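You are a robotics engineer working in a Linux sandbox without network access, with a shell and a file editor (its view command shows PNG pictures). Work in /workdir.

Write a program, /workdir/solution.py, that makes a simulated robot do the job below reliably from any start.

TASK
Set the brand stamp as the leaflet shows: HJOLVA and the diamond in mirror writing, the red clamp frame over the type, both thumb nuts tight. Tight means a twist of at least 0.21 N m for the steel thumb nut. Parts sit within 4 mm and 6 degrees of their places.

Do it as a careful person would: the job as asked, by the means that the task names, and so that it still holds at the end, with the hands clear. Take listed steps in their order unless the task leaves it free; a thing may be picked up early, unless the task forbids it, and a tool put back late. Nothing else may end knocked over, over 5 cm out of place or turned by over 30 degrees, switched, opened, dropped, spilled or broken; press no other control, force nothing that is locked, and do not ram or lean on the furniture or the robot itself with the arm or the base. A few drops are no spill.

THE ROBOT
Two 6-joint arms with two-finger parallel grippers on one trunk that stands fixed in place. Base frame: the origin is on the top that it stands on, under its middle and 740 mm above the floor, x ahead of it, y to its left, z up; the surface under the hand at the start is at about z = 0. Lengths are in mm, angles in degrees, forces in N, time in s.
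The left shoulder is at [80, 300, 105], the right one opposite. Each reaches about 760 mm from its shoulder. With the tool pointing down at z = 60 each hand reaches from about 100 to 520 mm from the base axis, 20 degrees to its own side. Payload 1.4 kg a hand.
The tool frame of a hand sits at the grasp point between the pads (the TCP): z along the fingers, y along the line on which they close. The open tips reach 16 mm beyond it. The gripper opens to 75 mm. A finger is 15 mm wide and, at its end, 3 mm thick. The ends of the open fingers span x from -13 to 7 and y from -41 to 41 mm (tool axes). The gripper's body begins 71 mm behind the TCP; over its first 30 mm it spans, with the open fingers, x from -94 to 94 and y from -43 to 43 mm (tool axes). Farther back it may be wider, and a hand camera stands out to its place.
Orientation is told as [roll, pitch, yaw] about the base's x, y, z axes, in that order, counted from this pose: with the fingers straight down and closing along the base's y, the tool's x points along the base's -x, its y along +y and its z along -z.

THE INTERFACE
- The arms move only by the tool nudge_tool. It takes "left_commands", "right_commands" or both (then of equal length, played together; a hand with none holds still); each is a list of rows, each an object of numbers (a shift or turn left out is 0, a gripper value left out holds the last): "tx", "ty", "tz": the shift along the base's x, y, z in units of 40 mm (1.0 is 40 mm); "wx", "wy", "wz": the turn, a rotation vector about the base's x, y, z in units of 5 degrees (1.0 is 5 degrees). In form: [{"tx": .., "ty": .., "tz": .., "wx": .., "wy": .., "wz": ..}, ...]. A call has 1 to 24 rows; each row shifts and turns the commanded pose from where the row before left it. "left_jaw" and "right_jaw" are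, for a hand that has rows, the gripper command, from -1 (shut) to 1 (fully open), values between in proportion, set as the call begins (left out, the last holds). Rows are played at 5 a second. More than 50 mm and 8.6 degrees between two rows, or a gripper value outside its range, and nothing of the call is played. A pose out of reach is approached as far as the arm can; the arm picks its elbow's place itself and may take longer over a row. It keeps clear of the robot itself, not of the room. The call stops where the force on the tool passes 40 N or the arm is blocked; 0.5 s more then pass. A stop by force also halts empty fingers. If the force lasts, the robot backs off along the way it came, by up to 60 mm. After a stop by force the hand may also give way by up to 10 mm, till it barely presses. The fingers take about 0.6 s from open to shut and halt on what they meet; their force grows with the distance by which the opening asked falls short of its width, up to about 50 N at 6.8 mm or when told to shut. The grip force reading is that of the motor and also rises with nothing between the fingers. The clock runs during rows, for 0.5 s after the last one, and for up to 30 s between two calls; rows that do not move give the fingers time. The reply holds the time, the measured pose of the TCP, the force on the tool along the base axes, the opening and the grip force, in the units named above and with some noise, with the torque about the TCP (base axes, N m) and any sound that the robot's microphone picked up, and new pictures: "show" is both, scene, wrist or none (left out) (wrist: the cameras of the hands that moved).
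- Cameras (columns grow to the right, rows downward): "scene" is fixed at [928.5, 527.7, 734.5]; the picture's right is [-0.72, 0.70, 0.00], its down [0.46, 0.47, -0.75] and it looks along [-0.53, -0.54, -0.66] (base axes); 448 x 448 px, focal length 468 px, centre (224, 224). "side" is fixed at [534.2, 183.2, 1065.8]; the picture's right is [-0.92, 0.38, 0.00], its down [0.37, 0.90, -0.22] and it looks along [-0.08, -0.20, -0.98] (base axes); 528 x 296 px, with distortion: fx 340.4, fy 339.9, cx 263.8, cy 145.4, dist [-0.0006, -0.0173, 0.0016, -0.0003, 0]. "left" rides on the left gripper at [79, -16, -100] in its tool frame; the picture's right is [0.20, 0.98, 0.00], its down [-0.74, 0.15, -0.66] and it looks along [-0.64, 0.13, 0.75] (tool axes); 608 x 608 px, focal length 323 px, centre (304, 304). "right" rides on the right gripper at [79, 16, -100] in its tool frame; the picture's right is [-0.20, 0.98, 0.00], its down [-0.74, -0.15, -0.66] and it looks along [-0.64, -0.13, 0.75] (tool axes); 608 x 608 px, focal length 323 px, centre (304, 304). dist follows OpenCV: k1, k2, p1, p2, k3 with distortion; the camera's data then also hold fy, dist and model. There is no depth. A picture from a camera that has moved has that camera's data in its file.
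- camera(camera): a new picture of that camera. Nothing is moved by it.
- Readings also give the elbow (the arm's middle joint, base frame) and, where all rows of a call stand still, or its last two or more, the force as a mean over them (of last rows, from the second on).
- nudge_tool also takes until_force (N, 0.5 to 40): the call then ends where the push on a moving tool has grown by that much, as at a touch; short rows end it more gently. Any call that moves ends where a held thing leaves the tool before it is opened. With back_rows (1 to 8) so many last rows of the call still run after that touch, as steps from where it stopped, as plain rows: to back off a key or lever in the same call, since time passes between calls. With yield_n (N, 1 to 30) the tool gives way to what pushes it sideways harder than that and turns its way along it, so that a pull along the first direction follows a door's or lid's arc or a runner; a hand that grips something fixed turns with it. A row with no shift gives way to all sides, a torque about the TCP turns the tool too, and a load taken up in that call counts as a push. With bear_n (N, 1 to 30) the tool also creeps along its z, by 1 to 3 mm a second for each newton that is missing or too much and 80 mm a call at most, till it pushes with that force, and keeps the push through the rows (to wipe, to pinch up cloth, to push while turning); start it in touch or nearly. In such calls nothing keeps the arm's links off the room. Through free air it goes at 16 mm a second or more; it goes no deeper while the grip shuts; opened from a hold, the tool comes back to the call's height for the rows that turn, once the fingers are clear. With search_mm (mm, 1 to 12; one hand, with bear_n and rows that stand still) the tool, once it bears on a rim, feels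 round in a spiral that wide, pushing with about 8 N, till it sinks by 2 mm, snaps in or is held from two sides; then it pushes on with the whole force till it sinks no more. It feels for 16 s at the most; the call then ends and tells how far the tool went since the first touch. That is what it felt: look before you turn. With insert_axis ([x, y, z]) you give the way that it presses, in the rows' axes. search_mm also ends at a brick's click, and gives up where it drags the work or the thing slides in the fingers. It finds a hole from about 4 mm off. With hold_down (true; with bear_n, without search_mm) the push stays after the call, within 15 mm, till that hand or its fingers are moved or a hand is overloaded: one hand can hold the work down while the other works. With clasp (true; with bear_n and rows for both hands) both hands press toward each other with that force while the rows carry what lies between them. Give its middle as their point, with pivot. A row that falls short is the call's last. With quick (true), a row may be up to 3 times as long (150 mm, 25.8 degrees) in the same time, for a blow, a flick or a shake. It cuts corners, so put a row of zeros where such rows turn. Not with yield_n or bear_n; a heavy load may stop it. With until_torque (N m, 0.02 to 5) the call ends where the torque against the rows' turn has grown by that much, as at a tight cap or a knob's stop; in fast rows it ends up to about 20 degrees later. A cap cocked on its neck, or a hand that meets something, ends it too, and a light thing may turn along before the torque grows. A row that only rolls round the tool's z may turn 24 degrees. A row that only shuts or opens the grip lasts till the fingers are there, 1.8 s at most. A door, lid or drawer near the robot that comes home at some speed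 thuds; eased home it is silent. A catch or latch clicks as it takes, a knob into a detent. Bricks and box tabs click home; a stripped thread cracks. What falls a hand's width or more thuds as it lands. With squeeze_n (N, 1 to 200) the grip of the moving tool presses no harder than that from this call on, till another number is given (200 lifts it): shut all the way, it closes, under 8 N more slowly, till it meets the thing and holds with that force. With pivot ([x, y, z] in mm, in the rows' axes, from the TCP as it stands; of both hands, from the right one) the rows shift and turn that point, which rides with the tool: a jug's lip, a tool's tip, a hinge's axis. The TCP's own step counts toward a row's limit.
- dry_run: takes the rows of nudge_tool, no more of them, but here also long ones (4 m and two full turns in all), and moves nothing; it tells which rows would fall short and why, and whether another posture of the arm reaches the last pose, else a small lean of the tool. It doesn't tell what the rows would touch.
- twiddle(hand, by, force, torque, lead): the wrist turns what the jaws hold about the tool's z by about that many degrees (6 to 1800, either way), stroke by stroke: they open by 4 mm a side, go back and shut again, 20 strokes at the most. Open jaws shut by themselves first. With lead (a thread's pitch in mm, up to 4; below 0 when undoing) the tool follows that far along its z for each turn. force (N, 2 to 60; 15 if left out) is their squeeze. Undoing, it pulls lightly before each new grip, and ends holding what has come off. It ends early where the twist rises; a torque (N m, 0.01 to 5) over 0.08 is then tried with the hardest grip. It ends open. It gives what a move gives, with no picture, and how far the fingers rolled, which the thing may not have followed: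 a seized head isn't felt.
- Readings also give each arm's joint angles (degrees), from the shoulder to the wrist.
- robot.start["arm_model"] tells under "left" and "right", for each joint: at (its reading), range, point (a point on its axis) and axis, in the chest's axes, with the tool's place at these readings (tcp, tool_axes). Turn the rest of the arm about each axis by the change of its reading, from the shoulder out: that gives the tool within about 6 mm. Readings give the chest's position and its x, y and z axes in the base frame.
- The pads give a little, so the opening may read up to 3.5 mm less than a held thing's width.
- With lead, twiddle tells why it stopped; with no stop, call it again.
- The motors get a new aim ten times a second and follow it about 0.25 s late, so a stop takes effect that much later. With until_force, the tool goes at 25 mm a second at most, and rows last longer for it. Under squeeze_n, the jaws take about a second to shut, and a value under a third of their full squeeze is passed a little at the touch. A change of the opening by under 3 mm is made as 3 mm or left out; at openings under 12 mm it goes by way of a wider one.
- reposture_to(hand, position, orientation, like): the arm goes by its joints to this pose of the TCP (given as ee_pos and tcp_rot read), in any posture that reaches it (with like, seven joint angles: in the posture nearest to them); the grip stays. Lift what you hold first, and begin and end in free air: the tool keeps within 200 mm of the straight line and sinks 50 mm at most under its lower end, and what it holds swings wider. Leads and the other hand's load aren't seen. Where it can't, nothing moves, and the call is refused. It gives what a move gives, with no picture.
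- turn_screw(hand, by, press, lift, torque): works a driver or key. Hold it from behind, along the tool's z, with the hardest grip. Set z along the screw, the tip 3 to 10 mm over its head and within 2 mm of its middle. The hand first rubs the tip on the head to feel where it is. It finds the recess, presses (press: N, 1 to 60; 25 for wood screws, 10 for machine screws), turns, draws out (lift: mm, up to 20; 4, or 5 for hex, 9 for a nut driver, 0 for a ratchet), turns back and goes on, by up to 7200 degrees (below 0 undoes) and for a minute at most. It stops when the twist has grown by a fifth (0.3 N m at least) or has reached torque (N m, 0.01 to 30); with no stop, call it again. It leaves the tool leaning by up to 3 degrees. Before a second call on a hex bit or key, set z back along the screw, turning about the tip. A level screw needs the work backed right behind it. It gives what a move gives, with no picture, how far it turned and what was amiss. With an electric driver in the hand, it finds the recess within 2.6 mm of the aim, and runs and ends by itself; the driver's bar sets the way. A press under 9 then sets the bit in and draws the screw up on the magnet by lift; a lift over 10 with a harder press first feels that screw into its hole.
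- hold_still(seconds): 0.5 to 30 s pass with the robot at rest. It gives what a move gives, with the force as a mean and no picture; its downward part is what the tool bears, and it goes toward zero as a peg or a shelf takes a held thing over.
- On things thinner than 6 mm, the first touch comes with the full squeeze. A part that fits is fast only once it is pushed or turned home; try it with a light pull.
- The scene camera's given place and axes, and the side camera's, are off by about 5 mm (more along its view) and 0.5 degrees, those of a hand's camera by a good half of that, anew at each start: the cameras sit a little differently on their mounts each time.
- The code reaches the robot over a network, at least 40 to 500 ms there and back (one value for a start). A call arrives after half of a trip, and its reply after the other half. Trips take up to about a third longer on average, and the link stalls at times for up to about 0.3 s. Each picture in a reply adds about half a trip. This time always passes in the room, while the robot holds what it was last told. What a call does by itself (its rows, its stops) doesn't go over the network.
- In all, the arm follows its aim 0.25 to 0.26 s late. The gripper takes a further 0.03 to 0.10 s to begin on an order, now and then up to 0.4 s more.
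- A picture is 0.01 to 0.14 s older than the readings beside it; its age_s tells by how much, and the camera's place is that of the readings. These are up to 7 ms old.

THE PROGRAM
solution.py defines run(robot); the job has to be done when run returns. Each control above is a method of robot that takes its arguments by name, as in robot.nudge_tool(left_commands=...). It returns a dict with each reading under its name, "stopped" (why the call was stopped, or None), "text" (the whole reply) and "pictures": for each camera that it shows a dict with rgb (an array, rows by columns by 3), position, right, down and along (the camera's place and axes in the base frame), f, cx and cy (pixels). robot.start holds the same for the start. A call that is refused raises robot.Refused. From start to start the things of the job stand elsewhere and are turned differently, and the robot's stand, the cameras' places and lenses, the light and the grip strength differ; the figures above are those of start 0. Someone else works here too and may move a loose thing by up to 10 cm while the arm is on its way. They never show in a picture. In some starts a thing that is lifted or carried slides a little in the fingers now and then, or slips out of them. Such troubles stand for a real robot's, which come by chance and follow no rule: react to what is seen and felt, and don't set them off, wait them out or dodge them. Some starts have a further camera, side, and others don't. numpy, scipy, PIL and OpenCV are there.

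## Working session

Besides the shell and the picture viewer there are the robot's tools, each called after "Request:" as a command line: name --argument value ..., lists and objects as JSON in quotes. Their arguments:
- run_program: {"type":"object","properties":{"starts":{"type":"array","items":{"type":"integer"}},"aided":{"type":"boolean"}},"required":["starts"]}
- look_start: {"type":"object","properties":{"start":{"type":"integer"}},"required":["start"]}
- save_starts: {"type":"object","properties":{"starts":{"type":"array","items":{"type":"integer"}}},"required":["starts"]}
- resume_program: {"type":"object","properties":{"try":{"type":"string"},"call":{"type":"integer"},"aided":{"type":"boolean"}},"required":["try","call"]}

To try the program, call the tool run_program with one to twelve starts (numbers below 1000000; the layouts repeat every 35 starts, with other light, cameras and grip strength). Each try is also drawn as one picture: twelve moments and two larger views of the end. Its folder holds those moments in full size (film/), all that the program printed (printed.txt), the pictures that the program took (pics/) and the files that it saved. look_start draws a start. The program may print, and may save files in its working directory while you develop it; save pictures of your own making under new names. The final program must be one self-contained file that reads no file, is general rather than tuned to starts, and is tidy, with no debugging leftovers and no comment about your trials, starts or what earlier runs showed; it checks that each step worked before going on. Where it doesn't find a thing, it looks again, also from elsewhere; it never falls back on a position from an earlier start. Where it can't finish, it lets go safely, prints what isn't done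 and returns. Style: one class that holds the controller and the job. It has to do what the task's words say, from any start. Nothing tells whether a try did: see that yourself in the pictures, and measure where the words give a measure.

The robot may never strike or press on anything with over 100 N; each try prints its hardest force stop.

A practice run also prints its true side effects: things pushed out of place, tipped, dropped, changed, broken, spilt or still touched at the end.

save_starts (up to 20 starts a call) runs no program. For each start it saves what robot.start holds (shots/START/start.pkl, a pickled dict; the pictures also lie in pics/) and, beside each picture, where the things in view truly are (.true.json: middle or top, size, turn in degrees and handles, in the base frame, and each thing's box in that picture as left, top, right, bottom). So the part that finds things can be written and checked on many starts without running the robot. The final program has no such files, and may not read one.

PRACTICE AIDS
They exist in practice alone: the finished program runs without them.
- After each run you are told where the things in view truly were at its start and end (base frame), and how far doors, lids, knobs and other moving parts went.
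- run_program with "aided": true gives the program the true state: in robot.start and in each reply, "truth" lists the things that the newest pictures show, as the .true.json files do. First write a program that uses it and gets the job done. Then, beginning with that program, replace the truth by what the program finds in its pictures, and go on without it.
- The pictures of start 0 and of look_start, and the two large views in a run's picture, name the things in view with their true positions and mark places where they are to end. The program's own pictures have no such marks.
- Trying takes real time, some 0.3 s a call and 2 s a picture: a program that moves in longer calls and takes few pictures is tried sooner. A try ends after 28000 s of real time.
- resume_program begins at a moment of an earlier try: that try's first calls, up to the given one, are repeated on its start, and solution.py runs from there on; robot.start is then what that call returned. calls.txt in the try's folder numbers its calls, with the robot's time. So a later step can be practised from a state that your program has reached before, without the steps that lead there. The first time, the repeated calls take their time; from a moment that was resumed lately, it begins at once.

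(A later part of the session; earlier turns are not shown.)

```bash
cd /workdir && cat src/c_shapes.py src/d_find.py
```

```text
# ---------------------------------------------------------------- the parts
TABLE, DARK, YELLOW, BRASS, RED, STEEL, INK = range(7)
COLOUR = np.array([[140, 140, 140], [42, 46, 58], [191, 161, 45], [160, 135, 75],
                   [130, 12, 10], [100, 105, 125], [23, 22, 45]], float)
WIDTH = {"diamond": 18, "A": 29, "V": 26, "L": 22, "O": 28, "J": 20, "H": 25}      # in the leaflet's order
EITHER_WAY_ROUND = "diamond", "O", "H", "frame"
NUTS = "nut 1", "nut 2"
FOOT, FACE, GLYPH_TOP = 17, 34.5, 36                     # a type: half its foot's length, and its heights
POCKET_END, POCKET_SIDE, FLOOR, RIM = 85.3, 17.3, 10, 18
STUD, STUD_TOP, THREAD_START, NUT_HOME, PITCH = 120, 39, 34.5, 27, 1.25

Shape = namedtuple("Shape", "boxes cylinders ink lines middle half")


def arc(x, y, a, b, start, end, count):
    return [(x + a * np.cos(t), y + b * np.sin(t)) for t in np.radians(np.linspace(start, end, count))]


def mirrored(half):
    return half + [(-x, y) for x, y in half[::-1] if x]


def shape_of(boxes=(), cylinders=(), glyph=()):
    """A part made of boxes (x0, x1, y0, y1, z0, z1, material), upright cylinders and a raised glyph."""
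    lines, ink = [], None
    for x0, x1, y0, y1, z0, z1, _ in boxes:
        lines += [[(x0, y, z), (x1, y, z)] for y in (y0, y1) for z in (z0, z1)]
        lines += [[(x, y0, z), (x, y1, z)] for x in (x0, x1) for z in (z0, z1)]
        lines += [[(x, y, z0), (x, y, z1)] for x in (x0, x1) for y in (y0, y1)]
    for x, y, r, z0, z1, _ in cylinders:
        ring = arc(x, y, r, r, 0, 360, 17 if r < 8 else 41)
        lines += [[(*a, z), (*b, z)] for a, b in zip(ring, ring[1:]) for z in ([z1] if z1 - z0 < 1 else [z0, z1])]
    if glyph:
        lines += [[(*a, z), (*b, z)] for loop in glyph for a, b in zip(loop, loop[1:] + loop[:1]) for z in (FACE, GLYPH_TOP)]
        ink = np.zeros((641, 641), np.uint8)
        cv2.fillPoly(ink, [np.round(np.array(loop) * 320 + 5120).astype(np.int32) for loop in glyph], 1, shift=4)
    lines = np.array(lines, float)
    low, high = lines.min((0, 1)), lines.max((0, 1))
    return Shape(np.array(boxes, float), np.array(cylinders, float), ink, lines, (low + high) / 2, (high - low) / 2)


GLYPH = {
    "diamond": [mirrored([(0, 9.7), (7.1, 0), (0, -9.7)])],
    "A": [mirrored([(3.4, 10.7), (12.8, -10.7), (6.6, -10.7), (4.9, -7)]), mirrored([(0, 4.4), (3.1, -2.8)])],
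    "V": [mirrored([(0, -3.9), (5.3, 10.65), (11.2, 10.65), (3.2, -10.65)])],
    "L": [[(3.2, 10.6), (9.1, 10.6), (9.1, -10.6), (-9.1, -10.6), (-9.1, -6.2), (3.2, -6.2)]],
    "O": [arc(0, 0, 12.25, 10.7, 0, 342, 20), arc(0, 0, 6.1, 6.5, 0, 336, 15)],
    "J": [[(-2.1, 10.55), (-8.3, 10.55)] + arc(-.15, -4.35, 8.15, 6.45, 180, 360, 9) + arc(.1, -4.35, 2.15, 1.9, 360, 180, 5)],
    "H": [mirrored([(4.9, 2.35), (4.9, 10.7), (10.75, 10.7), (10.75, -10.7), (4.9, -10.7), (4.9, -2.35)])],
}
SHAPE = {name: shape_of([(.1 - w / 2, w / 2 - .1, -FOOT, FOOT, 0, 7.8, BRASS), (.1 - w / 2, w / 2 - .1, -12.87, 12.87, 7.8, FACE, BRASS)],
                        glyph=[[(.99 * x, .99 * y) for x, y in loop] for loop in GLYPH[name]]) for name, w in WIDTH.items()}
SHAPE["chase"] = shape_of(
    [(-142, 142, POCKET_SIDE, 37.5, 0, RIM, DARK), (-142, 142, -37.5, -POCKET_SIDE, 0, RIM, DARK),
     (-142, -POCKET_END, -POCKET_SIDE, POCKET_SIDE, 0, RIM, DARK), (POCKET_END, 142, -POCKET_SIDE, POCKET_SIDE, 0, RIM, DARK),
     (-POCKET_END, POCKET_END, -POCKET_SIDE, POCKET_SIDE, 0, FLOOR, DARK), (-110.3, 110.3, -38.5, -30.6, 4.8, 18.3, YELLOW)],
    [(x, 0, 3.9, RIM, STUD_TOP - .4, STEEL) for x in (-STUD, STUD)])
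SHAPE["frame"] = shape_of(
    [(-136, 136, 13.6, 27, 0, 9, RED), (-136, 136, -27, -13.6, 0, 9, RED),
     (-136, -86, -13.6, 13.6, 0, 9, RED), (86, 136, -13.6, 13.6, 0, 9, RED)],
    [(x, 0, 4.6, 9, 9.02, DARK) for x in (-STUD, STUD)])
SHAPE.update(dict.fromkeys(NUTS, shape_of(cylinders=[(0, 0, 14, 0, 12, STEEL), (0, 0, 4.4, 12, 12.02, INK)])))


def hit(shape, eye, rays):
    """Depth, material and face where each ray first meets a shape."""
    rays = np.where(np.abs(rays) < 1e-9, 1e-9, rays)
    hits = []
    for box in shape.boxes:
        a, b = (box[0:6:2] - eye) / rays, (box[1:6:2] - eye) / rays
        enter = np.minimum(a, b)
        hits.append((enter.max(1), enter.max(1) < np.maximum(a, b).min(1), box[6], enter.argmax(1)))
    for x, y, r, z0, z1, material in shape.cylinders:
        off = eye[:2] - [x, y]
        a, b = (rays[:, :2] ** 2).sum(1), rays[:, :2] @ off
        root = np.sqrt(np.maximum(b * b - a * (off @ off - r * r), 0))
        caps = (np.array([[z0], [z1]]) - eye[2]) / rays[:, 2]
        t = np.maximum((-b - root) / a, caps.min(0))
        hits.append((t, t < np.minimum((root - b) / a, caps.max(0)), material, np.where(t > caps.min(0), 3, 2)))
    for z in () if shape.ink is None else (FACE + .01, GLYPH_TOP):
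        t = (z - eye[2]) / rays[:, 2]
        x, y = np.clip(np.round((eye[:2] + t[:, None] * rays[:, :2]) * 20 + 320), 0, 640).astype(int).T
        hits.append((t, shape.ink[y, x] > 0, INK, np.full(len(rays), 2)))
    depth = np.array([np.where(met & (t > 0), t, np.inf) for t, met, _, _ in hits])
    first, every = depth.argmin(0), np.arange(len(rays))
    return depth[first, every], np.array([h[2] for h in hits], int)[first], np.array([h[3] for h in hits])[first, every]


def edge_points(shape, eye, step):
    """Points and directions along all edges, spaced by the angle `step` as seen from `eye`."""
    lines = [shape.lines]
    for x, y, r, z0, z1, _ in shape.cylinders:
        toward = np.arctan2(eye[1] - y, eye[0] - x)
        spread = np.arccos(r / max(r, np.hypot(eye[1] - y, eye[0] - x)))
        lines += [[[(x + r * np.cos(a), y + r * np.sin(a), z) for z in (z0, z1)]]
                  for a in (toward - spread, toward + spread) if z1 - z0 >= 1]
    lines = np.concatenate(lines)
    along = lines[:, 1] - lines[:, 0]
    count = np.clip(norm(along) / (step * norm(lines.mean(1) - eye)), 1, 70).astype(int)
    i = np.repeat(np.arange(len(lines)), count)
    t = (np.arange(len(i)) - (np.cumsum(count) - count)[i] + .5) / count[i]
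    return lines[i, 0] + t[:, None] * along[i], unit(along)[i]


# ---------------------------------------------------------------- fitting a part's edges to a wrist picture
FOCAL, CENTRE, SIZE = 322.7, 303.5, 608
View = namedtuple("View", "side joints image free")
Fit = namedtuple("Fit", "pose info quality count")


def contrast_table():
    """For each pair of materials, the colour direction in which their common edge shows."""
    step = COLOUR[None] - COLOUR[:, None]
    for m in (YELLOW, BRASS, RED):
        step[TABLE, m] -= step[TABLE, m].mean()
        step[m, TABLE] = -step[TABLE, m]
    return unit(step)


CONTRAST = contrast_table()
TINT_BOOST = np.float32(2.4 * np.eye(3) - .63)           # weighs tint more than brightness


def project(points):
    return points[..., :2] / np.maximum(points[..., 2:], 1e-3) * FOCAL + CENTRE


def rays_of(pixels):
    return np.concatenate([(pixels - CENTRE) / FOCAL, np.ones_like(pixels[..., :1], float)], -1)


def lookup(image, pixels):
    """The picture's values at a table of pixel positions; zero outside it."""
    return cv2.remap(image, np.clip(pixels, -9, 2 * SIZE).astype(np.float32), None, cv2.INTER_LINEAR)


def inside(mask, pixels):
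    x, y = np.moveaxis(np.clip(np.round(pixels), 0, SIZE - 1).astype(int), -1, 0)
    return mask[y, x] & (np.abs(pixels - CENTRE) < CENTRE - 4).all(-1)


def cast(scene, pixels):
    """What each pixel would show of a scene of (shape, pose in the camera) pairs."""
    rays = rays_of(pixels)
    depth, material, face = np.full(len(rays), 1e5), np.full(len(rays), TABLE), np.full(len(rays), -1)
    for shape, pose in scene:
        near = np.nonzero(norm(np.cross(rays, app(pose, shape.middle))) < norm(shape.half) * norm(rays))[0]
        if len(near):
            back = inv(pose)
            t, m, f = hit(shape, back[:3, 3], rays[near] @ back[:3, :3].T)
            first = t < depth[near]
            depth[near[first]], material[near[first]], face[near[first]] = t[first], m[first], f[first]
    return depth, material, face


def visible_edges(view, shape, pose, others):
    """Edge points in view: their places on the part, normals in the picture and materials on both sides."""
    points, along = edge_points(shape, inv(pose)[:3, 3], 4 / FOCAL)
    seen = app(pose, points)
    pixels = project(seen)
    tangent = project(app(pose, points + .1 * along)) - pixels
    ok = (seen[:, 2] > 25) & inside(view.free, pixels) & (norm(tangent) * seen[:, 2] > .02 * FOCAL)
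    points, seen, pixels, normal = points[ok], seen[ok], pixels[ok], unit(tangent[ok])[:, ::-1] * [-1, 1]
    probes = np.vstack([pixels + k * normal for k in (-2.5, -.3, .3, 2.5)])
    z, m, f = (a.reshape(4, -1) for a in cast([(shape, pose), *others], probes))
    ok = (np.abs(np.minimum(z[1], z[2]) - seen[:, 2]) < 1.5) & (m[0] == m[1]) & (m[2] == m[3])
    ok &= (m[1] != m[2]) | ((f[0] == f[1]) & (f[2] == f[3]) & ((f[1] != f[2]) | (np.abs(z[1] - z[2]) > 3)))
    return points[ok], normal[ok], m[1][ok], m[2][ok]


def edge_profiles(image, pixels, normal, a, b, reach):
    """How strongly the expected edge shows at each offset across it. Soft edges, as of shadows, count little."""
    offsets = np.arange(-reach - 3, reach + 3.01, .5)
    line = np.clip(pixels[:, None] + offsets[:, None] * normal[:, None], 1.5, SIZE - 2.5)
    colours = sum(lookup(image, line + k * normal[:, None, ::-1] * [1, -1]) for k in (-1.3, 0, 1.3)) / 3
    slope = colours[:, 4:] - colours[:, :-4]
    brass = ((a == BRASS) | (b == BRASS))[:, None]
    slope = slope[:, 4:-4] - (slope[:, :-8] + slope[:, 8:]) * np.where(brass, 0, .36)[..., None]
    shade = np.where(brass, np.clip(260 / (colours[:, :-12] + colours[:, 12:] + 1).mean(-1), 1, 3), 1)
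    signed = np.maximum((slope * CONTRAST[a, b][:, None]).sum(-1), .3 * norm(slope) * brass) * shade
    either_way = ((a == STEEL) | (b == STEEL) | (np.minimum(a, b) == TABLE) & (a + b == DARK))[:, None]
    return offsets[6:-6], np.where(either_way, norm(slope @ TINT_BOOST), np.where((a == b)[:, None], norm(slope), signed))


def nearest_peaks(offsets, profile, expected, width):
    peak = np.zeros_like(profile)
    peak[:, 1:-1] = profile[:, 1:-1] * ((profile[:, 1:-1] >= profile[:, :-2]) & (profile[:, 1:-1] > profile[:, 2:]))
    j = np.clip((peak * np.exp(-.5 * ((offsets - expected[:, None]) / width) ** 2)).argmax(1), 1, len(offsets) - 2)
    i = np.arange(len(j))
    left, top, right = profile[i, j - 1], profile[i, j], profile[i, j + 1]
    return offsets[j] + np.clip(.25 * (left - right) / np.minimum(left - 2 * top + right, -1e-6), -.5, .5), peak[i, j]


def fit_edges(view, shape, pose, spread, others=(), reaches=(8, 4, 2.5)):
    """Moves a part's pose in the camera, by about `spread` at most, until its edges lie on the picture's."""
    start, prior = pose, np.diag(1 / np.square(spread, dtype=float))
    for reach in reaches:
        points, normal, a, b = visible_edges(view, shape, pose, others)
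        trust = np.where((a == b) & (a != STEEL), .2, 1)
        trust *= np.where((points[:, 2] < .1) & (np.minimum(a, b) == TABLE) & np.isin(a + b, (DARK, STEEL, RED)), .15, 1)
        if (trust == 1).sum() < 10:
            return None
        first = project(app(pose, points))
        offsets, profile = edge_profiles(view.image, first, normal, a, b, reach + 1)
        for k in (1, .7, .5, .35):
            seen = app(pose, points)
            now = ((project(seen) - first) * normal).sum(1)
            found, strength = nearest_peaks(offsets, profile, now, reach * k)
            miss = found - now
            weights = trust * strength ** 2 / (strength ** 2 + 200) / (1 + (miss / (.35 * reach * k + .4)) ** 2)
            slope = np.c_[normal, -(normal * seen[:, :2]).sum(1) / seen[:, 2]] * (FOCAL / seen[:, 2:]) @ pose[:3, :3]
            jacobian = np.c_[slope, np.radians(np.cross(points, slope))]
            info = (jacobian.T * weights) @ jacobian
            pull = jacobian.T @ (weights * miss) - prior @ untwist(inv(start) @ pose)
            pose = pose @ twist(np.linalg.solve(info + prior, pull))
    good = ((np.abs(miss) < 1.3) & (strength > 9))[trust == 1]
    return Fit(pose, info, good.sum() / max(len(good), 1), len(good))


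def best_fit(view, shape, poses, spread, others=(), reaches=(8, 5, 3, 2.5)):
    """The best fit from several starting poses."""
    best = None
    for pose in poses:
        fit = fit_edges(view, shape, pose, spread, others, reaches)
        if fit and (best is None or fit.quality > best.quality):
            best = fit
        if best and best.quality > .86:
            break
    return best


def fit_weight(fit, shape):
    """The matrix that turns a fit's error, as a twist of the part, into standard deviations."""
    eye = inv(fit.pose)[:3, 3] - shape.middle
    pixel = norm(eye) / FOCAL
    spread = .5 * np.linalg.inv(fit.info / (1 + fit.count / 60) + 1e-4 * np.eye(6))
    spread[:3, :3] += np.outer(eye, eye) * (.15 * pixel / min(norm(shape.half), 60)) ** 2
    spread += np.diag(np.square([.25 + .3 * pixel] * 3 + [.12] * 3))
    return np.linalg.cholesky(np.linalg.inv(spread)).T


# ---------------------------------------------------------------- finding things in a wrist picture
FINGER_OUTLINE = np.array([(7, 0, 16), (-6, 0, 16), (7, 3, 16), (-6, 3, 16), (7, 9, -12), (-30, 9, -12), (8, 25, -58),
                           (8, 1, -58), (-56, 1, -36), (-94, 1, -56), (-94, 25, -58), (8, 16, -36)], float)
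PIXELS = grid(*[np.arange(SIZE)] * 2).reshape(SIZE, SIZE, 2)[..., ::-1]
RAYS = rays_of(PIXELS).astype(np.float32)


def disc(radius):
    return cv2.getStructuringElement(cv2.MORPH_ELLIPSE, (2 * radius + 1,) * 2)


def beside_hand(mount, opening):
    """The pixels that the hand does not cover."""
    finger = FINGER_OUTLINE + [0, opening / 2, 0]
    body = grid((-94, 8), (-max(43, opening / 2 + 25), max(43, opening / 2 + 25)), (-62, -95))
    cover = np.zeros((SIZE, SIZE), np.uint8)
    for points in (finger, finger * [1, -1, 1], body):
        cv2.fillConvexPoly(cover, cv2.convexHull(project(app(inv(mount), points)).round().astype(np.int32)), 1)
    return np.maximum.accumulate(cover * (PIXELS[..., 1] > 430), 0) + cv2.dilate(cover, disc(7)) == 0


def beside_balls(camera, balls):
    cover = np.zeros((SIZE, SIZE), np.uint8)
    for (x, y, z), radius in zip(app(inv(camera), balls[:, :3]), balls[:, 3] + 8):
        if z > 1.5 * radius:
            size = FOCAL * radius / z * (1 + (x * x + y * y) / (2 * z * z))
            cv2.circle(cover, tuple(project(np.array([x, y, z])).astype(int).tolist()), int(min(size, SIZE)), 1, -1)
    return cover == 0


def beside_leaflet(camera, leaflet):
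    eye = inv(leaflet) @ camera
    rays = RAYS @ eye[:3, :3].T.astype(np.float32)
    normal = np.array([0, -np.cos(np.radians(LEAFLET_LEAN)), np.sin(np.radians(LEAFLET_LEAN))])
    t = normal @ ([0, -LEAFLET_FRONT, 0] - eye[:3, 3]) / (rays @ normal + 1e-9)
    x, z = (eye[k, 3] + t * rays[..., k] for k in (0, 2))
    return ~((t > 0) & (np.abs(x) < LEAFLET_HALF + 5) & (z > 4) & (z < LEAFLET_TOP + 15))


def on_plane(camera, pixels, z):
    rays = rays_of(pixels) @ camera[:3, :3].T
    return camera[:3, 3] + rays * (z - camera[2, 3]) / np.minimum(rays[..., 2:], -1e-3)


def balanced(rgb, camera, free):
    """The picture with the table's colour turned into the standard grey."""
    spots = on_plane(camera, PIXELS[4::8, 4::8], 0)
    table = free[4::8, 4::8] & (np.abs(spots[..., 0] - 280) < 400) & (np.abs(spots[..., 1]) < 520)
    samples = rgb[4::8, 4::8][table if table.sum() > 150 else free[4::8, 4::8]].astype(float)
    samples = samples[samples.min(1) >= .75 * np.percentile(samples.min(1), 80)]
    return cv2.GaussianBlur(rgb.astype(np.float32), (0, 0), .6) * (COLOUR[TABLE] / (np.median(samples, 0) + 1)).astype(np.float32)


def tints(image):
    """How warm and how red each pixel is, whatever its brightness, and its brightness."""
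    r, g, b = np.moveaxis(image, -1, 0)
    return (r - b) / (r + b + 20), (r - g - .6 * np.maximum(g - b, 0)) / (r + g + 20), (r + g + b) / 3


def ramp(x, low, high):
    return np.clip((x - low) / (high - low), 0, 1)


def evidence(image):
    """From 0 to 1, how much each pixel looks like brass or yellow, like the frame and like the chase."""
    warm, red, light = tints(image)
    red = ramp(red, .12, .22)
    return ramp(warm, .14, .26) * (1 - red), red, np.maximum(ramp(-light, -95, -65), ramp(-warm, .06, .12)) * ramp(-warm, -.1, -.02)


def from_above(view, camera, layers, z, scale, reach):
    """Layers of the picture redrawn on a level plane round the camera, where they are valid, and the corner's place."""
    corner = camera[:2, 3] - reach
    steps = np.arange(0, 2 * reach, scale)
    seen = app(inv(camera), np.stack(np.broadcast_arrays(corner[0] + steps, corner[1] + steps[:, None], z), -1))
    pixels = project(seen)
    valid = inside(view.free, pixels) & (seen[..., 2] > 25)
    return [lookup(layer, pixels) * valid for layer in layers], valid.astype(np.float32), corner


def peaks(score, least, radius, count):
    y, x = np.nonzero((score >= cv2.dilate(score, disc(radius))) & (score > least))
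    return [(x[i], y[i]) for i in np.argsort(-score[y, x])[:count]]


GLYPH_SCALE, GLYPH_HALF, GLYPH_YAWS = 1.25, 15, np.arange(0, 360, 7.5)


def glyph_templates():
    steps = np.arange(-GLYPH_HALF, GLYPH_HALF + 1) * GLYPH_SCALE
    points = (grid(steps, steps)[:, ::-1] @ turn(2, GLYPH_YAWS)[:, :2, :2]).astype(np.float32)
    masks = np.vstack([(np.abs(points) < [w / 2 - .3, 12.7]).all(-1) for w in WIDTH.values()]).astype(np.float32)
    inks = np.vstack([lookup(cv2.GaussianBlur(SHAPE[name].ink.astype(np.float32), (0, 0), 20), points * 20 + 320) for name in WIDTH])
    return unit((np.average(inks, 1, masks)[:, None] - inks) * masks).astype(np.float32), masks


GLYPH_TEMPLATES, GLYPH_MASKS = glyph_templates()


def find_types(view, camera, z=0):
    """Upright types, told apart by their glyphs: (name, pose) pairs, the best first."""
    image = view.image
    (brass, gold), valid, corner = from_above(view, camera, [evidence(image)[0], image[..., 0] + .5 * image[..., 1] - .8 * image[..., 2]],
                                              z + FACE + .8, GLYPH_SCALE, min(2 * (camera[2, 3] - z - FACE), 400))
    ink = cv2.morphologyEx(brass, cv2.MORPH_CLOSE, disc(6)) - brass
    size, found = 2 * GLYPH_HALF + 1, []
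    gold, valid = (np.pad(layer, GLYPH_HALF + 7) for layer in (gold, valid))
    for x, y in peaks(cv2.GaussianBlur(ink, (0, 0), 5), .06, 9, 14):
        patches, shown = (np.lib.stride_tricks.sliding_window_view(layer[y:y + size + 14, x:x + size + 14], (size, size))
                          .reshape(-1, size * size) for layer in (gold, valid))
        count = GLYPH_MASKS.sum(1)
        spread = patches ** 2 @ GLYPH_MASKS.T - (patches @ GLYPH_MASKS.T) ** 2 / count
        match = patches @ GLYPH_TEMPLATES.T / np.sqrt(np.maximum(spread, 150 * count)) * (shown @ GLYPH_MASKS.T > .97 * count)
        match = match.reshape(15, 15, len(WIDTH), -1)
        dy, dx, kind, yaw = np.unravel_index(match.argmax(), match.shape)
        best, second = np.sort(match.max((0, 1, 3)))[:-3:-1]
        if best > .7 and best - second > .06:
            spot = corner + np.array([x + dx - 7, y + dy - 7]) * GLYPH_SCALE
            found.append((best, list(WIDTH)[kind], shift(z=z) @ planar(*spot, GLYPH_YAWS[yaw])))
    return [entry[1:] for entry in sorted(found, key=lambda entry: -entry[0])]


def bar_template(name, yaw, scale):
    """Where the chase or the frame should and should not show its colours, seen from above."""
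    steps = np.arange(-155, 156, scale)
    x, y = np.moveaxis(np.stack(np.meshgrid(steps, steps), -1) @ turn(2, yaw)[:2, :2], -1, 0)
    length, width = SHAPE[name].half[:2]
    body = (np.abs(x) < length) & (np.abs(y) < width)
    ends = ~body & (np.abs(x) < length + 12) & (np.abs(y) < width)
    sides = ~body & (np.abs(x) < length) & (np.abs(y) < width + 8)
    if name == "frame":
        window = (np.abs(x) < 84) & (np.abs(y) < 8)
        return [np.float32(1. * body - 2 * window - 2 * ends - sides)], np.float32(body)
    strip = (np.abs(x) < 110) & (np.abs(y + 35) < 5)
    return [np.float32(1. * (body & ~strip) - ends - .5 * sides), np.float32(4 * strip)], np.float32(body)


def find_bar(view, camera, name):
    """The pose of the chase or the frame, and the share of it that is in view."""
    brass, red, dark = evidence(view.image)
    scale, z = 2.5, 2 * SHAPE[name].half[2] if name == "frame" else RIM
    layers, valid, corner = from_above(view, camera, [red] if name == "frame" else [dark, brass], z, scale, min(2.2 * camera[2, 3], 560))
    count, labels, stats, _ = cv2.connectedComponentsWithStats(cv2.dilate(np.uint8(layers[-1] > .5), disc(1)))
    best = 0, None, 0
    for k in 1 + np.argsort(-stats[1:, 2:4].max(1))[:3]:
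        spots = np.argwhere(labels == k)[:, ::-1]
        middle, sizes, angle = cv2.minAreaRect(spots.astype(np.float32))
        if max(sizes) * scale < 60:
            continue
        angle += 90 * (sizes[1] > sizes[0])
        around = [cv2.getRectSubPix(np.pad(layer, 130), (241, 241), np.round(middle) + 130) for layer in
                  [valid] + [(2 * layer - 1) * valid for layer in layers]]
        for yaw in angle + np.add.outer([0] if name == "frame" else [0, 180], np.arange(-4, 5, 2)).ravel():
            templates, body = bar_template(name, yaw, scale)
            score = sum(cv2.matchTemplate(a, t, cv2.TM_CCORR) for a, t in zip(around[1:], templates)) / sum(np.abs(t).sum() for t in templates)
            _, top, _, (x, y) = cv2.minMaxLoc(score)
            share = (around[0][y:y + len(body), x:x + len(body)] * body).sum() / body.sum()
            if top > max(best[0], .12, .5 * share):
                best = top, planar(*corner + (np.round(middle) + [x, y] - 120 + len(body) // 2) * scale, yaw), share
    return best[1:]


def find_nuts(view, camera, z=0):
    """Poses of what looks like a disc with a hole, the best first. Steel mirrors the room, so only its edges count."""
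    brass, red, _ = evidence(view.image)
    (coloured, *layers), valid, corner = from_above(view, camera, [brass + red, *np.moveaxis(view.image @ TINT_BOOST, -1, 0)],
                                                    z + 12, 1, min(1.8 * camera[2, 3], 400))
    slopes = [cv2.Sobel(layer, -1, 1, 0) + 1j * cv2.Sobel(layer, -1, 0, 1) for layer in layers]
    edges = sum(s * s for s in slopes) / (sum(np.abs(s) ** 2 for s in slopes) + 35 ** 2)
    y, x = np.mgrid[-17:18, -17:18]

    def ring(layer, radius, width, around=1):
        weights = np.exp(-.5 * ((np.hypot(x, y) - radius) / width) ** 2)
        return cv2.filter2D(layer, -1, np.float32(weights * around / weights.sum()))

    def circle(radius, width):
        angle = 2 * np.arctan2(y, x)
        return ring(np.float32(edges.real), radius, width, np.cos(angle)) + ring(np.float32(edges.imag), radius, width, np.sin(angle))

    score = np.minimum(circle(4.4, .8), 1.5 * circle(13.7, 1)) * (ring(valid, 14, 2) > .99) * (ring(coloured, 10, 4) < .25)
    return [shift(*corner + spot, z) for spot in peaks(score, .33, 12, 3)]


def agreement(view, shape, pose, others=()):
    """How much of a part is in view, and how much of that shows in the part's colours."""
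    corners = project(app(pose, shape.middle + shape.half * grid(*[(-1, 1)] * 3)))
    low, high = np.clip(corners.min(0), -SIZE, 2 * SIZE), np.clip(corners.max(0), -SIZE, 2 * SIZE)
    pixels = grid(*np.linspace(low, high, 45).T)
    depth, material, _ = cast([(shape, pose)], pixels)
    part = depth < 1e5
    shown = part & inside(view.free, pixels) & (cast(others, pixels)[0] > depth - 1)
    colours = lookup(view.image, pixels[None])[0]
    brass, red, dark = evidence(colours)
    light = colours.mean(1)
    looks = np.choose(material, [0, dark, brass, brass, red, 1 - brass - red, ramp(-light, -130, -90)])
    return shown.sum() / max(part.sum(), 1), looks[shown].sum() / max(shown.sum(), 1)


# ---------------------------------------------------------------- finding the leaflet
# The darker panels of its print: from and to along its foot, from and to up its slope, and how dark.
PANELS = [(-195, -3, 274, 292, .35), (-193, -103, 181, 203, .7), (-100, 200, 151, 205, .38), (-196, -106, 48, 76, .55),
          (-96, -5, 49, 72, .35), (6, 96, 63, 86, .75), (106, 196, 57, 80, .75)]


def leaflet_print(step, blur):
    """Points on the leaflet and their brightness."""
    sheet = np.ones((310, 440), np.float32)
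    for x0, x1, s0, s1, dark in PANELS:
        sheet[s0:s1, x0 + 220:x1 + 220] -= dark
    spots = grid(np.arange(-203, 204, step), np.arange(12, 292, step * .7))
    x, s = spots.T
    lean = np.radians(LEAFLET_LEAN)
    return (np.c_[x, s * np.sin(lean) - LEAFLET_FRONT, s * np.cos(lean)],
            lookup(cv2.GaussianBlur(sheet, (0, 0), blur), spots[None] + [220, 0])[0])


def leaflet_match(pictures, places, step, blur):
    """For each place (x, y, yaw), how well the print fits pictures given as (rgb, free, camera, focal length)."""
    points, shade = leaflet_print(step, blur)
    total = np.zeros(len(places))
    for rgb, free, camera, focal in pictures:
        light = np.log(rgb.min(-1) + np.float32(25))
        sigma = min(blur * focal / 600, 6)
        light = np.where(free, cv2.GaussianBlur(light * free, (0, 0), sigma) / (cv2.GaussianBlur(np.float32(free), (0, 0), sigma) + 1e-6), 0)
        for i in range(0, len(places), 2000):
            poses = inv(camera) @ planar(*places[i:i + 2000].T)
            seen = app(poses, points).astype(np.float32)
            pixels = seen[..., :2] / np.maximum(seen[..., 2:], 1) * focal + (len(light) - 1) / 2
            values = cv2.remap(light, np.clip(pixels, -9, 2 * SIZE), None, cv2.INTER_NEAREST)
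            eye = inv(poses)[:, :3, 3] - [0, -LEAFLET_FRONT, 0]
            shown = (values > 0) & (unit(eye) @ [0, -.87, .5] > .1)[:, None]
            count = shown.sum(1) + 1e-6
            a, b = ((v - (v * shown).sum(1, keepdims=True) / count[:, None]) * shown for v in (values, shade))
            match = (a * b).sum(1) / np.sqrt(((a * a).sum(1) + .01 * count) * ((b * b).sum(1) + .002 * count + .05))
            total[i:i + 2000] += count / len(points) * (match * np.abs(match) - .08)
    return total


def find_leaflet(pictures, near=None):
    """The leaflet's place (x, y, yaw) and the weight of the evidence for it."""
    if near is None:
        places = grid(np.arange(250, 781, 22), np.arange(-480, 481, 22), np.arange(-180, 180, 7.5))
        facing = -planar(*places.T)[:, :2, 1]
        places = places[(facing * unit([330, 0] - places[:, :2])).sum(1) > .4]
        starts = places[np.argsort(-leaflet_match(pictures, places, 30, 14))[:30]]
    else:
        starts = np.array([near], float)
    for scale, keep, step, blur in ((1, 6, 20, 9), (.5, 3, 12, 6), (.25, 1, 10, 4), (.12, 1, 10, 4)):
        places = (starts[:, None] + grid(*[np.arange(-2, 3)] * 3) * [8, 8, 2.5] * scale).reshape(-1, 3)
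        score = leaflet_match(pictures, places, step, blur)
        starts = places[np.argsort(-score)[:keep]]
    return starts[0], score.max()
```

```bash
cd /workdir && cat src/e_room.py src/g_dbg.py build.py ed.py
```

```text
# ---------------------------------------------------------------- keeping clear of things
POLE, POLE_RADIUS, POLE_FOOT = np.array([-10, 0]), 32, (56, 70)          # the trunk's mast and its foot
LEAFLET_HALF, LEAFLET_FRONT, LEAFLET_TOP, LEAFLET_LEAN = 211, 99, 265, 30

# Balls (x, y, z, radius) that fill the hand and the arm's links.
FINGER = np.array([(x, r, z, r) for z, r, xs in [
    (13.5, 2.5, (-4, 4.5)), (5, 3, (-12, -4, 4)), (-5, 4, (-21, -9, 3)), (-18, 6, (-33, -15, 2)),
    (-34, 9, (-48, -24, 0)), (-55, 14, (-80, -55, -28, -4))] for x in xs])
PALM = np.array([(x, y, -78, 18) for x in (-80, -44, -8) for y in (-29, 0, 29)] + [(-44, 0, z, 35) for z in (-108, -140, -172)]
                + [(15, -4, -118, 15), (48, -10, -118, 15), (87, -17, -110, 26)], float)
LINK_BALLS = {1: np.array([(0, 0, z, 48.) for z in (70, 135, 200)]),
              2: np.array([(0, 0, 0, 52.), (45, 0, 55, 42), (110, 0, 60, 42), (180, 0, 60, 42)]),
              3: np.array([(0, 0, 0, 45.), (30, 0, 45, 42), (74, 0, 58, 46)])}

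Room = namedtuple("Room", "boxes leaflet balls floor")


def placed(pose, balls):
    points = app(pose, balls[:, :3])
    return np.concatenate([points, np.broadcast_to(balls[:, 3:], points.shape[:-1] + (1,))], -1)


def hand_balls(side, opening):
    finger = FINGER + [0, opening / 2, 0, 0]
    return np.vstack([finger, finger * [1, -1, 1, 1], PALM * [1, SIDE[side], 1, 1]])


def part_balls(name):
    """Balls that fill a part, in its own frame."""
    middle, half = SHAPE[name].middle, SHAPE[name].half
    radius = min(half.min(), 8)
    counts = np.ceil((half - radius) / 9).astype(int) + 1
    points = grid(*[np.linspace(m - h + radius, m + h - radius, n) for m, h, n in zip(middle, half, counts)])
    return np.c_[points, np.full(len(points), radius)]


def arm_balls(side, q, calibration, hand):
    foot = foot_error(side, calibration)
    frames = [foot @ f for f in links(side, q + calibration[:6])]
    return np.concatenate([placed(frames[k], balls) for k, balls in LINK_BALLS.items()] + [placed(frames[-1] @ TOOL, hand)], -2)


def solids(name, pose, margin):
    """The boxes (world to box, half sizes) that a part fills."""
    if name == "chase":
        boxes = [(0, 0, RIM / 2, 142, 38, RIM / 2)] + [(x, 0, STUD_TOP / 2, 4, 4, STUD_TOP / 2) for x in (-STUD, STUD)]
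    elif name in WIDTH:
        boxes = [(0, 0, 4, WIDTH[name] / 2, FOOT, 4), (0, 0, 17.5, WIDTH[name] / 2, 13, 17.5)]
    else:
        boxes = [(*SHAPE[name].middle, *SHAPE[name].half)]
    return [(inv(pose @ shift(*box[:3])), np.array(box[3:]) + margin) for box in boxes]


def box_distance(points, half):
    over = np.abs(points) - half
    return norm(np.maximum(over, 0)) + np.minimum(over.max(-1), 0)


def leaflet_distance(leaflet, points):
    """The distance to the leaflet on its stand, or to the wall behind it."""
    x, y, z = np.moveaxis(app(inv(leaflet), points), -1, 0)
    lean = np.radians(LEAFLET_LEAN)
    face = z * np.sin(lean) - (y + LEAFLET_FRONT) * np.cos(lean)
    past = np.maximum(np.maximum(face, z - LEAFLET_TOP), y - LEAFLET_FRONT)
    beside = np.abs(x) - LEAFLET_HALF
    sheet = np.where((past > 0) & (beside > 0), np.hypot(past, beside), np.maximum(past, beside))
    return np.minimum(sheet, LEAFLET_FRONT + 10 - y)


def clearance(balls, room):
    """The least gap between each set of balls and the room, up to 40 mm."""
    points, radius = balls[..., :3], balls[..., 3]
    mast = norm(points[..., :2] - POLE)
    gap = np.minimum(mast - POLE_RADIUS, np.maximum(mast - POLE_FOOT[0], points[..., 2] - POLE_FOOT[1])) - 10
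    gap = np.minimum(gap, points[..., 2] - room.floor + 8 * (radius < 5))
    foot = np.maximum(np.hypot(points[..., 0] - 60, np.abs(points[..., 1]) - 300) - 67, points[..., 2] - 180)
    gap = np.where(radius < 40, np.minimum(gap, foot), gap)
    if room.leaflet is not None:
        gap = np.minimum(gap, leaflet_distance(room.leaflet, points) - 12)
    low = points[..., 2] - radius < 90
    for back, half in room.boxes:
        gap[low] = np.minimum(gap[low], box_distance(app(back, points[low]), half))
    if room.balls is not None:
        square = (points ** 2).sum(-1)[..., None] - 2 * points @ room.balls[:, :3].T + (room.balls[:, :3] ** 2).sum(1)
        gap = np.minimum(gap, (np.sqrt(np.maximum(square, 0)) - room.balls[:, 3]).min(-1) - 25)
    return np.minimum((gap - radius).min(-1), 40)


def path_clearance(side, a, b, calibration, hand, room):
    count = int(np.abs((b - a) * [1, 1, 1, .6, .5, .4]).max() / 1.5) + 2
    return clearance(arm_balls(side, np.linspace(a, b, count), calibration, hand), room).min()


def route(side, start, goal, calibration, hand, room):
    """Joint waypoints of a clear way from start to goal, or None."""
    needed = min(12, clearance(arm_balls(side, np.array([start, goal]), calibration, hand), room).min() - 1.5)

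    def clear(a, b):
        return path_clearance(side, a, b, calibration, hand, room) >= needed

    if clear(start, goal):
        return [goal]
    random = np.random.default_rng(0)
    mix = random.uniform(-.15, 1.15, (600, 6))
    mix[:, 1:4] = mix[:, 1:2]
    vias = start + mix * (goal - start) + random.normal(size=(600, 6)) * [22, 0, 0, 0, 6, 10] * random.integers(0, 2, (600, 1))
    tools = forward(side, vias)
    back = unit(tools[:, :2, 3] - [60, 300 * SIDE[side]]) * -random.uniform(-30, 170, (600, 1))
    vias = inverse(side, shift(*back.T, random.uniform(5, 110, 600)) @ tools @ turn(1, -random.uniform(0, 25, 600)))
    vias = vias[leeway(vias) > 3]
    vias = vias[clearance(arm_balls(side, vias, calibration, hand), room) > 15]
    leaving, arriving = [], []
    for via in vias[np.argsort(norm(vias - start) + norm(vias - goal))[:120]]:
        leaves, arrives = clear(start, via), clear(via, goal)
        if leaves and arrives:
            return [via, goal]
        leaving, arriving = leaving + [via] * int(leaves), arriving + [via] * int(arrives)
    return next(([a, b, goal] for a in leaving[:12] for b in arriving[:12] if clear(a, b)), None)


# ---------------------------------------------------------------- ways to hold a part and to look at the table
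HOVER = 62
LOOKOUT, PARKED = np.array([0, -27, 108, 53, 0, 0.]), np.array([0, -21, 110, 75, 0, 0.])
LEANS = -40, -30, -20, -10, 0, 10, 20, 30, 38, 45, 50

Grip = namedtuple("Grip", "tool width skew cost")        # tables with one row for each way to hold a part


def grip_pose(name, around, lean, offset=0):
    """The tool in a part's frame, its fingertips reaching down to just above the foot."""
    angle = np.radians(lean)
    height = (15 if name in WIDTH else 1.5) + 5 * np.cos(angle) + 7 * np.abs(np.sin(angle))
    return turn(2, around) @ shift(offset, 0, height) @ DOWN @ turn(1, -np.asarray(lean)) @ shift(z=-11)


def grips_of(name):
    """Skewed fingers turn a type square as they shut; that serves where nothing else reaches."""
    if name in WIDTH:
        around, lean, offset, skew = grid((0, 90, 180, 270), LEANS, (-3, 0, 3), (0, -13, 13, -25, 25)).T
        width = np.where(around % 180 == 0, 26, WIDTH[name])
    elif name == "frame":
        around, lean, offset, skew = grid((0, 180), LEANS, (0, -25, 25, -50, 50), (0,)).T
        width = np.full(len(lean), 54)
    else:
        around, lean, offset, skew = grid(np.arange(0, 360, 20), LEANS, (0,), (0,)).T
        width = np.full(len(lean), 28)
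    cost = (lean / 22) ** 2 + np.abs(offset) / 10 + np.abs(skew) / 2
    return Grip(grip_pose(name, around, lean, offset), width, skew, cost)


def above(tool, height=HOVER):
    """The pose from which the fingers come down on a grip."""
    way = [0, 0, 1] - .7 * tool[..., :3, 2] * [1, 1, 0]
    return pose_of(tool[..., :3, :3], tool[..., :3, 3] + height * way)


def overhang(name, tool):
    """How far the fingers stand out over a type's side toward its neighbour."""
    x, _, z, radius = np.moveaxis(placed(tool, FINGER), -1, 0)
    return np.maximum(np.where(z - radius < FACE, radius - x, 0).max(-1) - WIDTH[name] / 2, 0)


def viewpoints(side):
    swing, radius, height, pitch, roll = grid(np.arange(-45, 106, 15), np.arange(160, 530, 72), (145, 215),
                                              (-25, -10, 10, 28, 45), np.arange(-105, 106, 35)).T
    q = inverse(side, planar(60, 300 * SIDE[side], -SIDE[side] * swing) @ shift(radius, 0, height) @ turn(1, -pitch) @ turn(2, roll) @ DOWN)
    return q[leeway(q) > 4]


def sight(cameras, points, free):
    """From 0 to 1, how well each camera shows a thing at each point."""
    seen = app(inv(cameras), points)
    distance = norm(seen)
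    steep = (cameras[..., 2, 3, None] - points[:, 2]) / distance
    return inside(free, project(seen)) * (seen[..., 2] > 60) * ramp(steep, .45, .65) * ramp(-distance, -560, -280)


def well_inside(free):
    return cv2.erode(np.uint8(free), disc(22), borderValue=0) > 0


import pickle
np.set_printoptions(precision=1,suppress=True,linewidth=170)
_log=open('log.txt','w',buffering=1)
def _say(self,*a): print('%4.0f'%self.reply['t'],*a,file=_log)
Typesetter.say=_say
def _keep(self):
    self.n=getattr(self,'n',0)+1;v=self.view
    for t in self.reply.get('truth',[]): self.__dict__.setdefault('tr',{})[t['name']+(str([round(c/40) for c in t['centre'][:2]]) if 'nut' in t['name'] else '')]=t
    pickle.dump(dict(t=self.reply['t'],side=v.side,joints=v.joints,free=np.packbits(v.free),cal=self.calibration,held=self.held,in_hand=self.in_hand,seated=self.seated,poses={n:self.pose(n) for n in self.spot},leaflet=self.leaflet,truth=self.reply.get('truth'),width=self.opening(v.side)),open('v%03d.pkl'%self.n,'wb'))
Typesetter.keep=_keep
def _audit(self):
    self.say('MAP',{n:self.spots[i].round(1).tolist() for n,i in self.spot.items()})
    for s in SIDE: self.say('CAL',s,self.calibration[s].round(2).tolist())
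    self.say('SD',np.sqrt(np.diag(self.covariance))[:34].round(2).tolist())
Typesetter.audit=_audit
import glob,sys,re
src=''.join(open(f).read() for f in sorted(glob.glob('/workdir/src/[a-f]_*.py')))
if 'final' in sys.argv: src=''.join(l for l in src.splitlines(True) if not l.rstrip().endswith('#dbg'))
else: src+='\n'+open('/workdir/src/g_dbg.py').read()
for f in sys.argv[1:]:
    if f.endswith('.py'): src+='\n'+open(f).read()
open('/workdir/solution.py','w').write(src);compile(src,'s','exec');print(len(src.splitlines()),'lines')
import glob
def sub(old,new,count=1):
    hits=[f for f in sorted(glob.glob('/workdir/src/*.py')) if old in open(f).read()]
    assert len(hits)==1,(len(hits),old[:80])
    s=open(hits[0]).read();assert count==0 or s.count(old)==count,(s.count(old),old[:80])
    open(hits[0],'w').write(s.replace(old,new))
def span(a,b,new):
    """replace from the text a up to (not including) the text b"""
    hits=[f for f in sorted(glob.glob('/workdir/src/*.py')) if a in open(f).read()]
    assert len(hits)==1,(len(hits),a[:80])
    s=open(hits[0]).read();assert s.count(a)==1,a;i=s.index(a);j=s.index(b,i+1) if b else len(s)
    open(hits[0],'w').write(s[:i]+new+s[j:])
```

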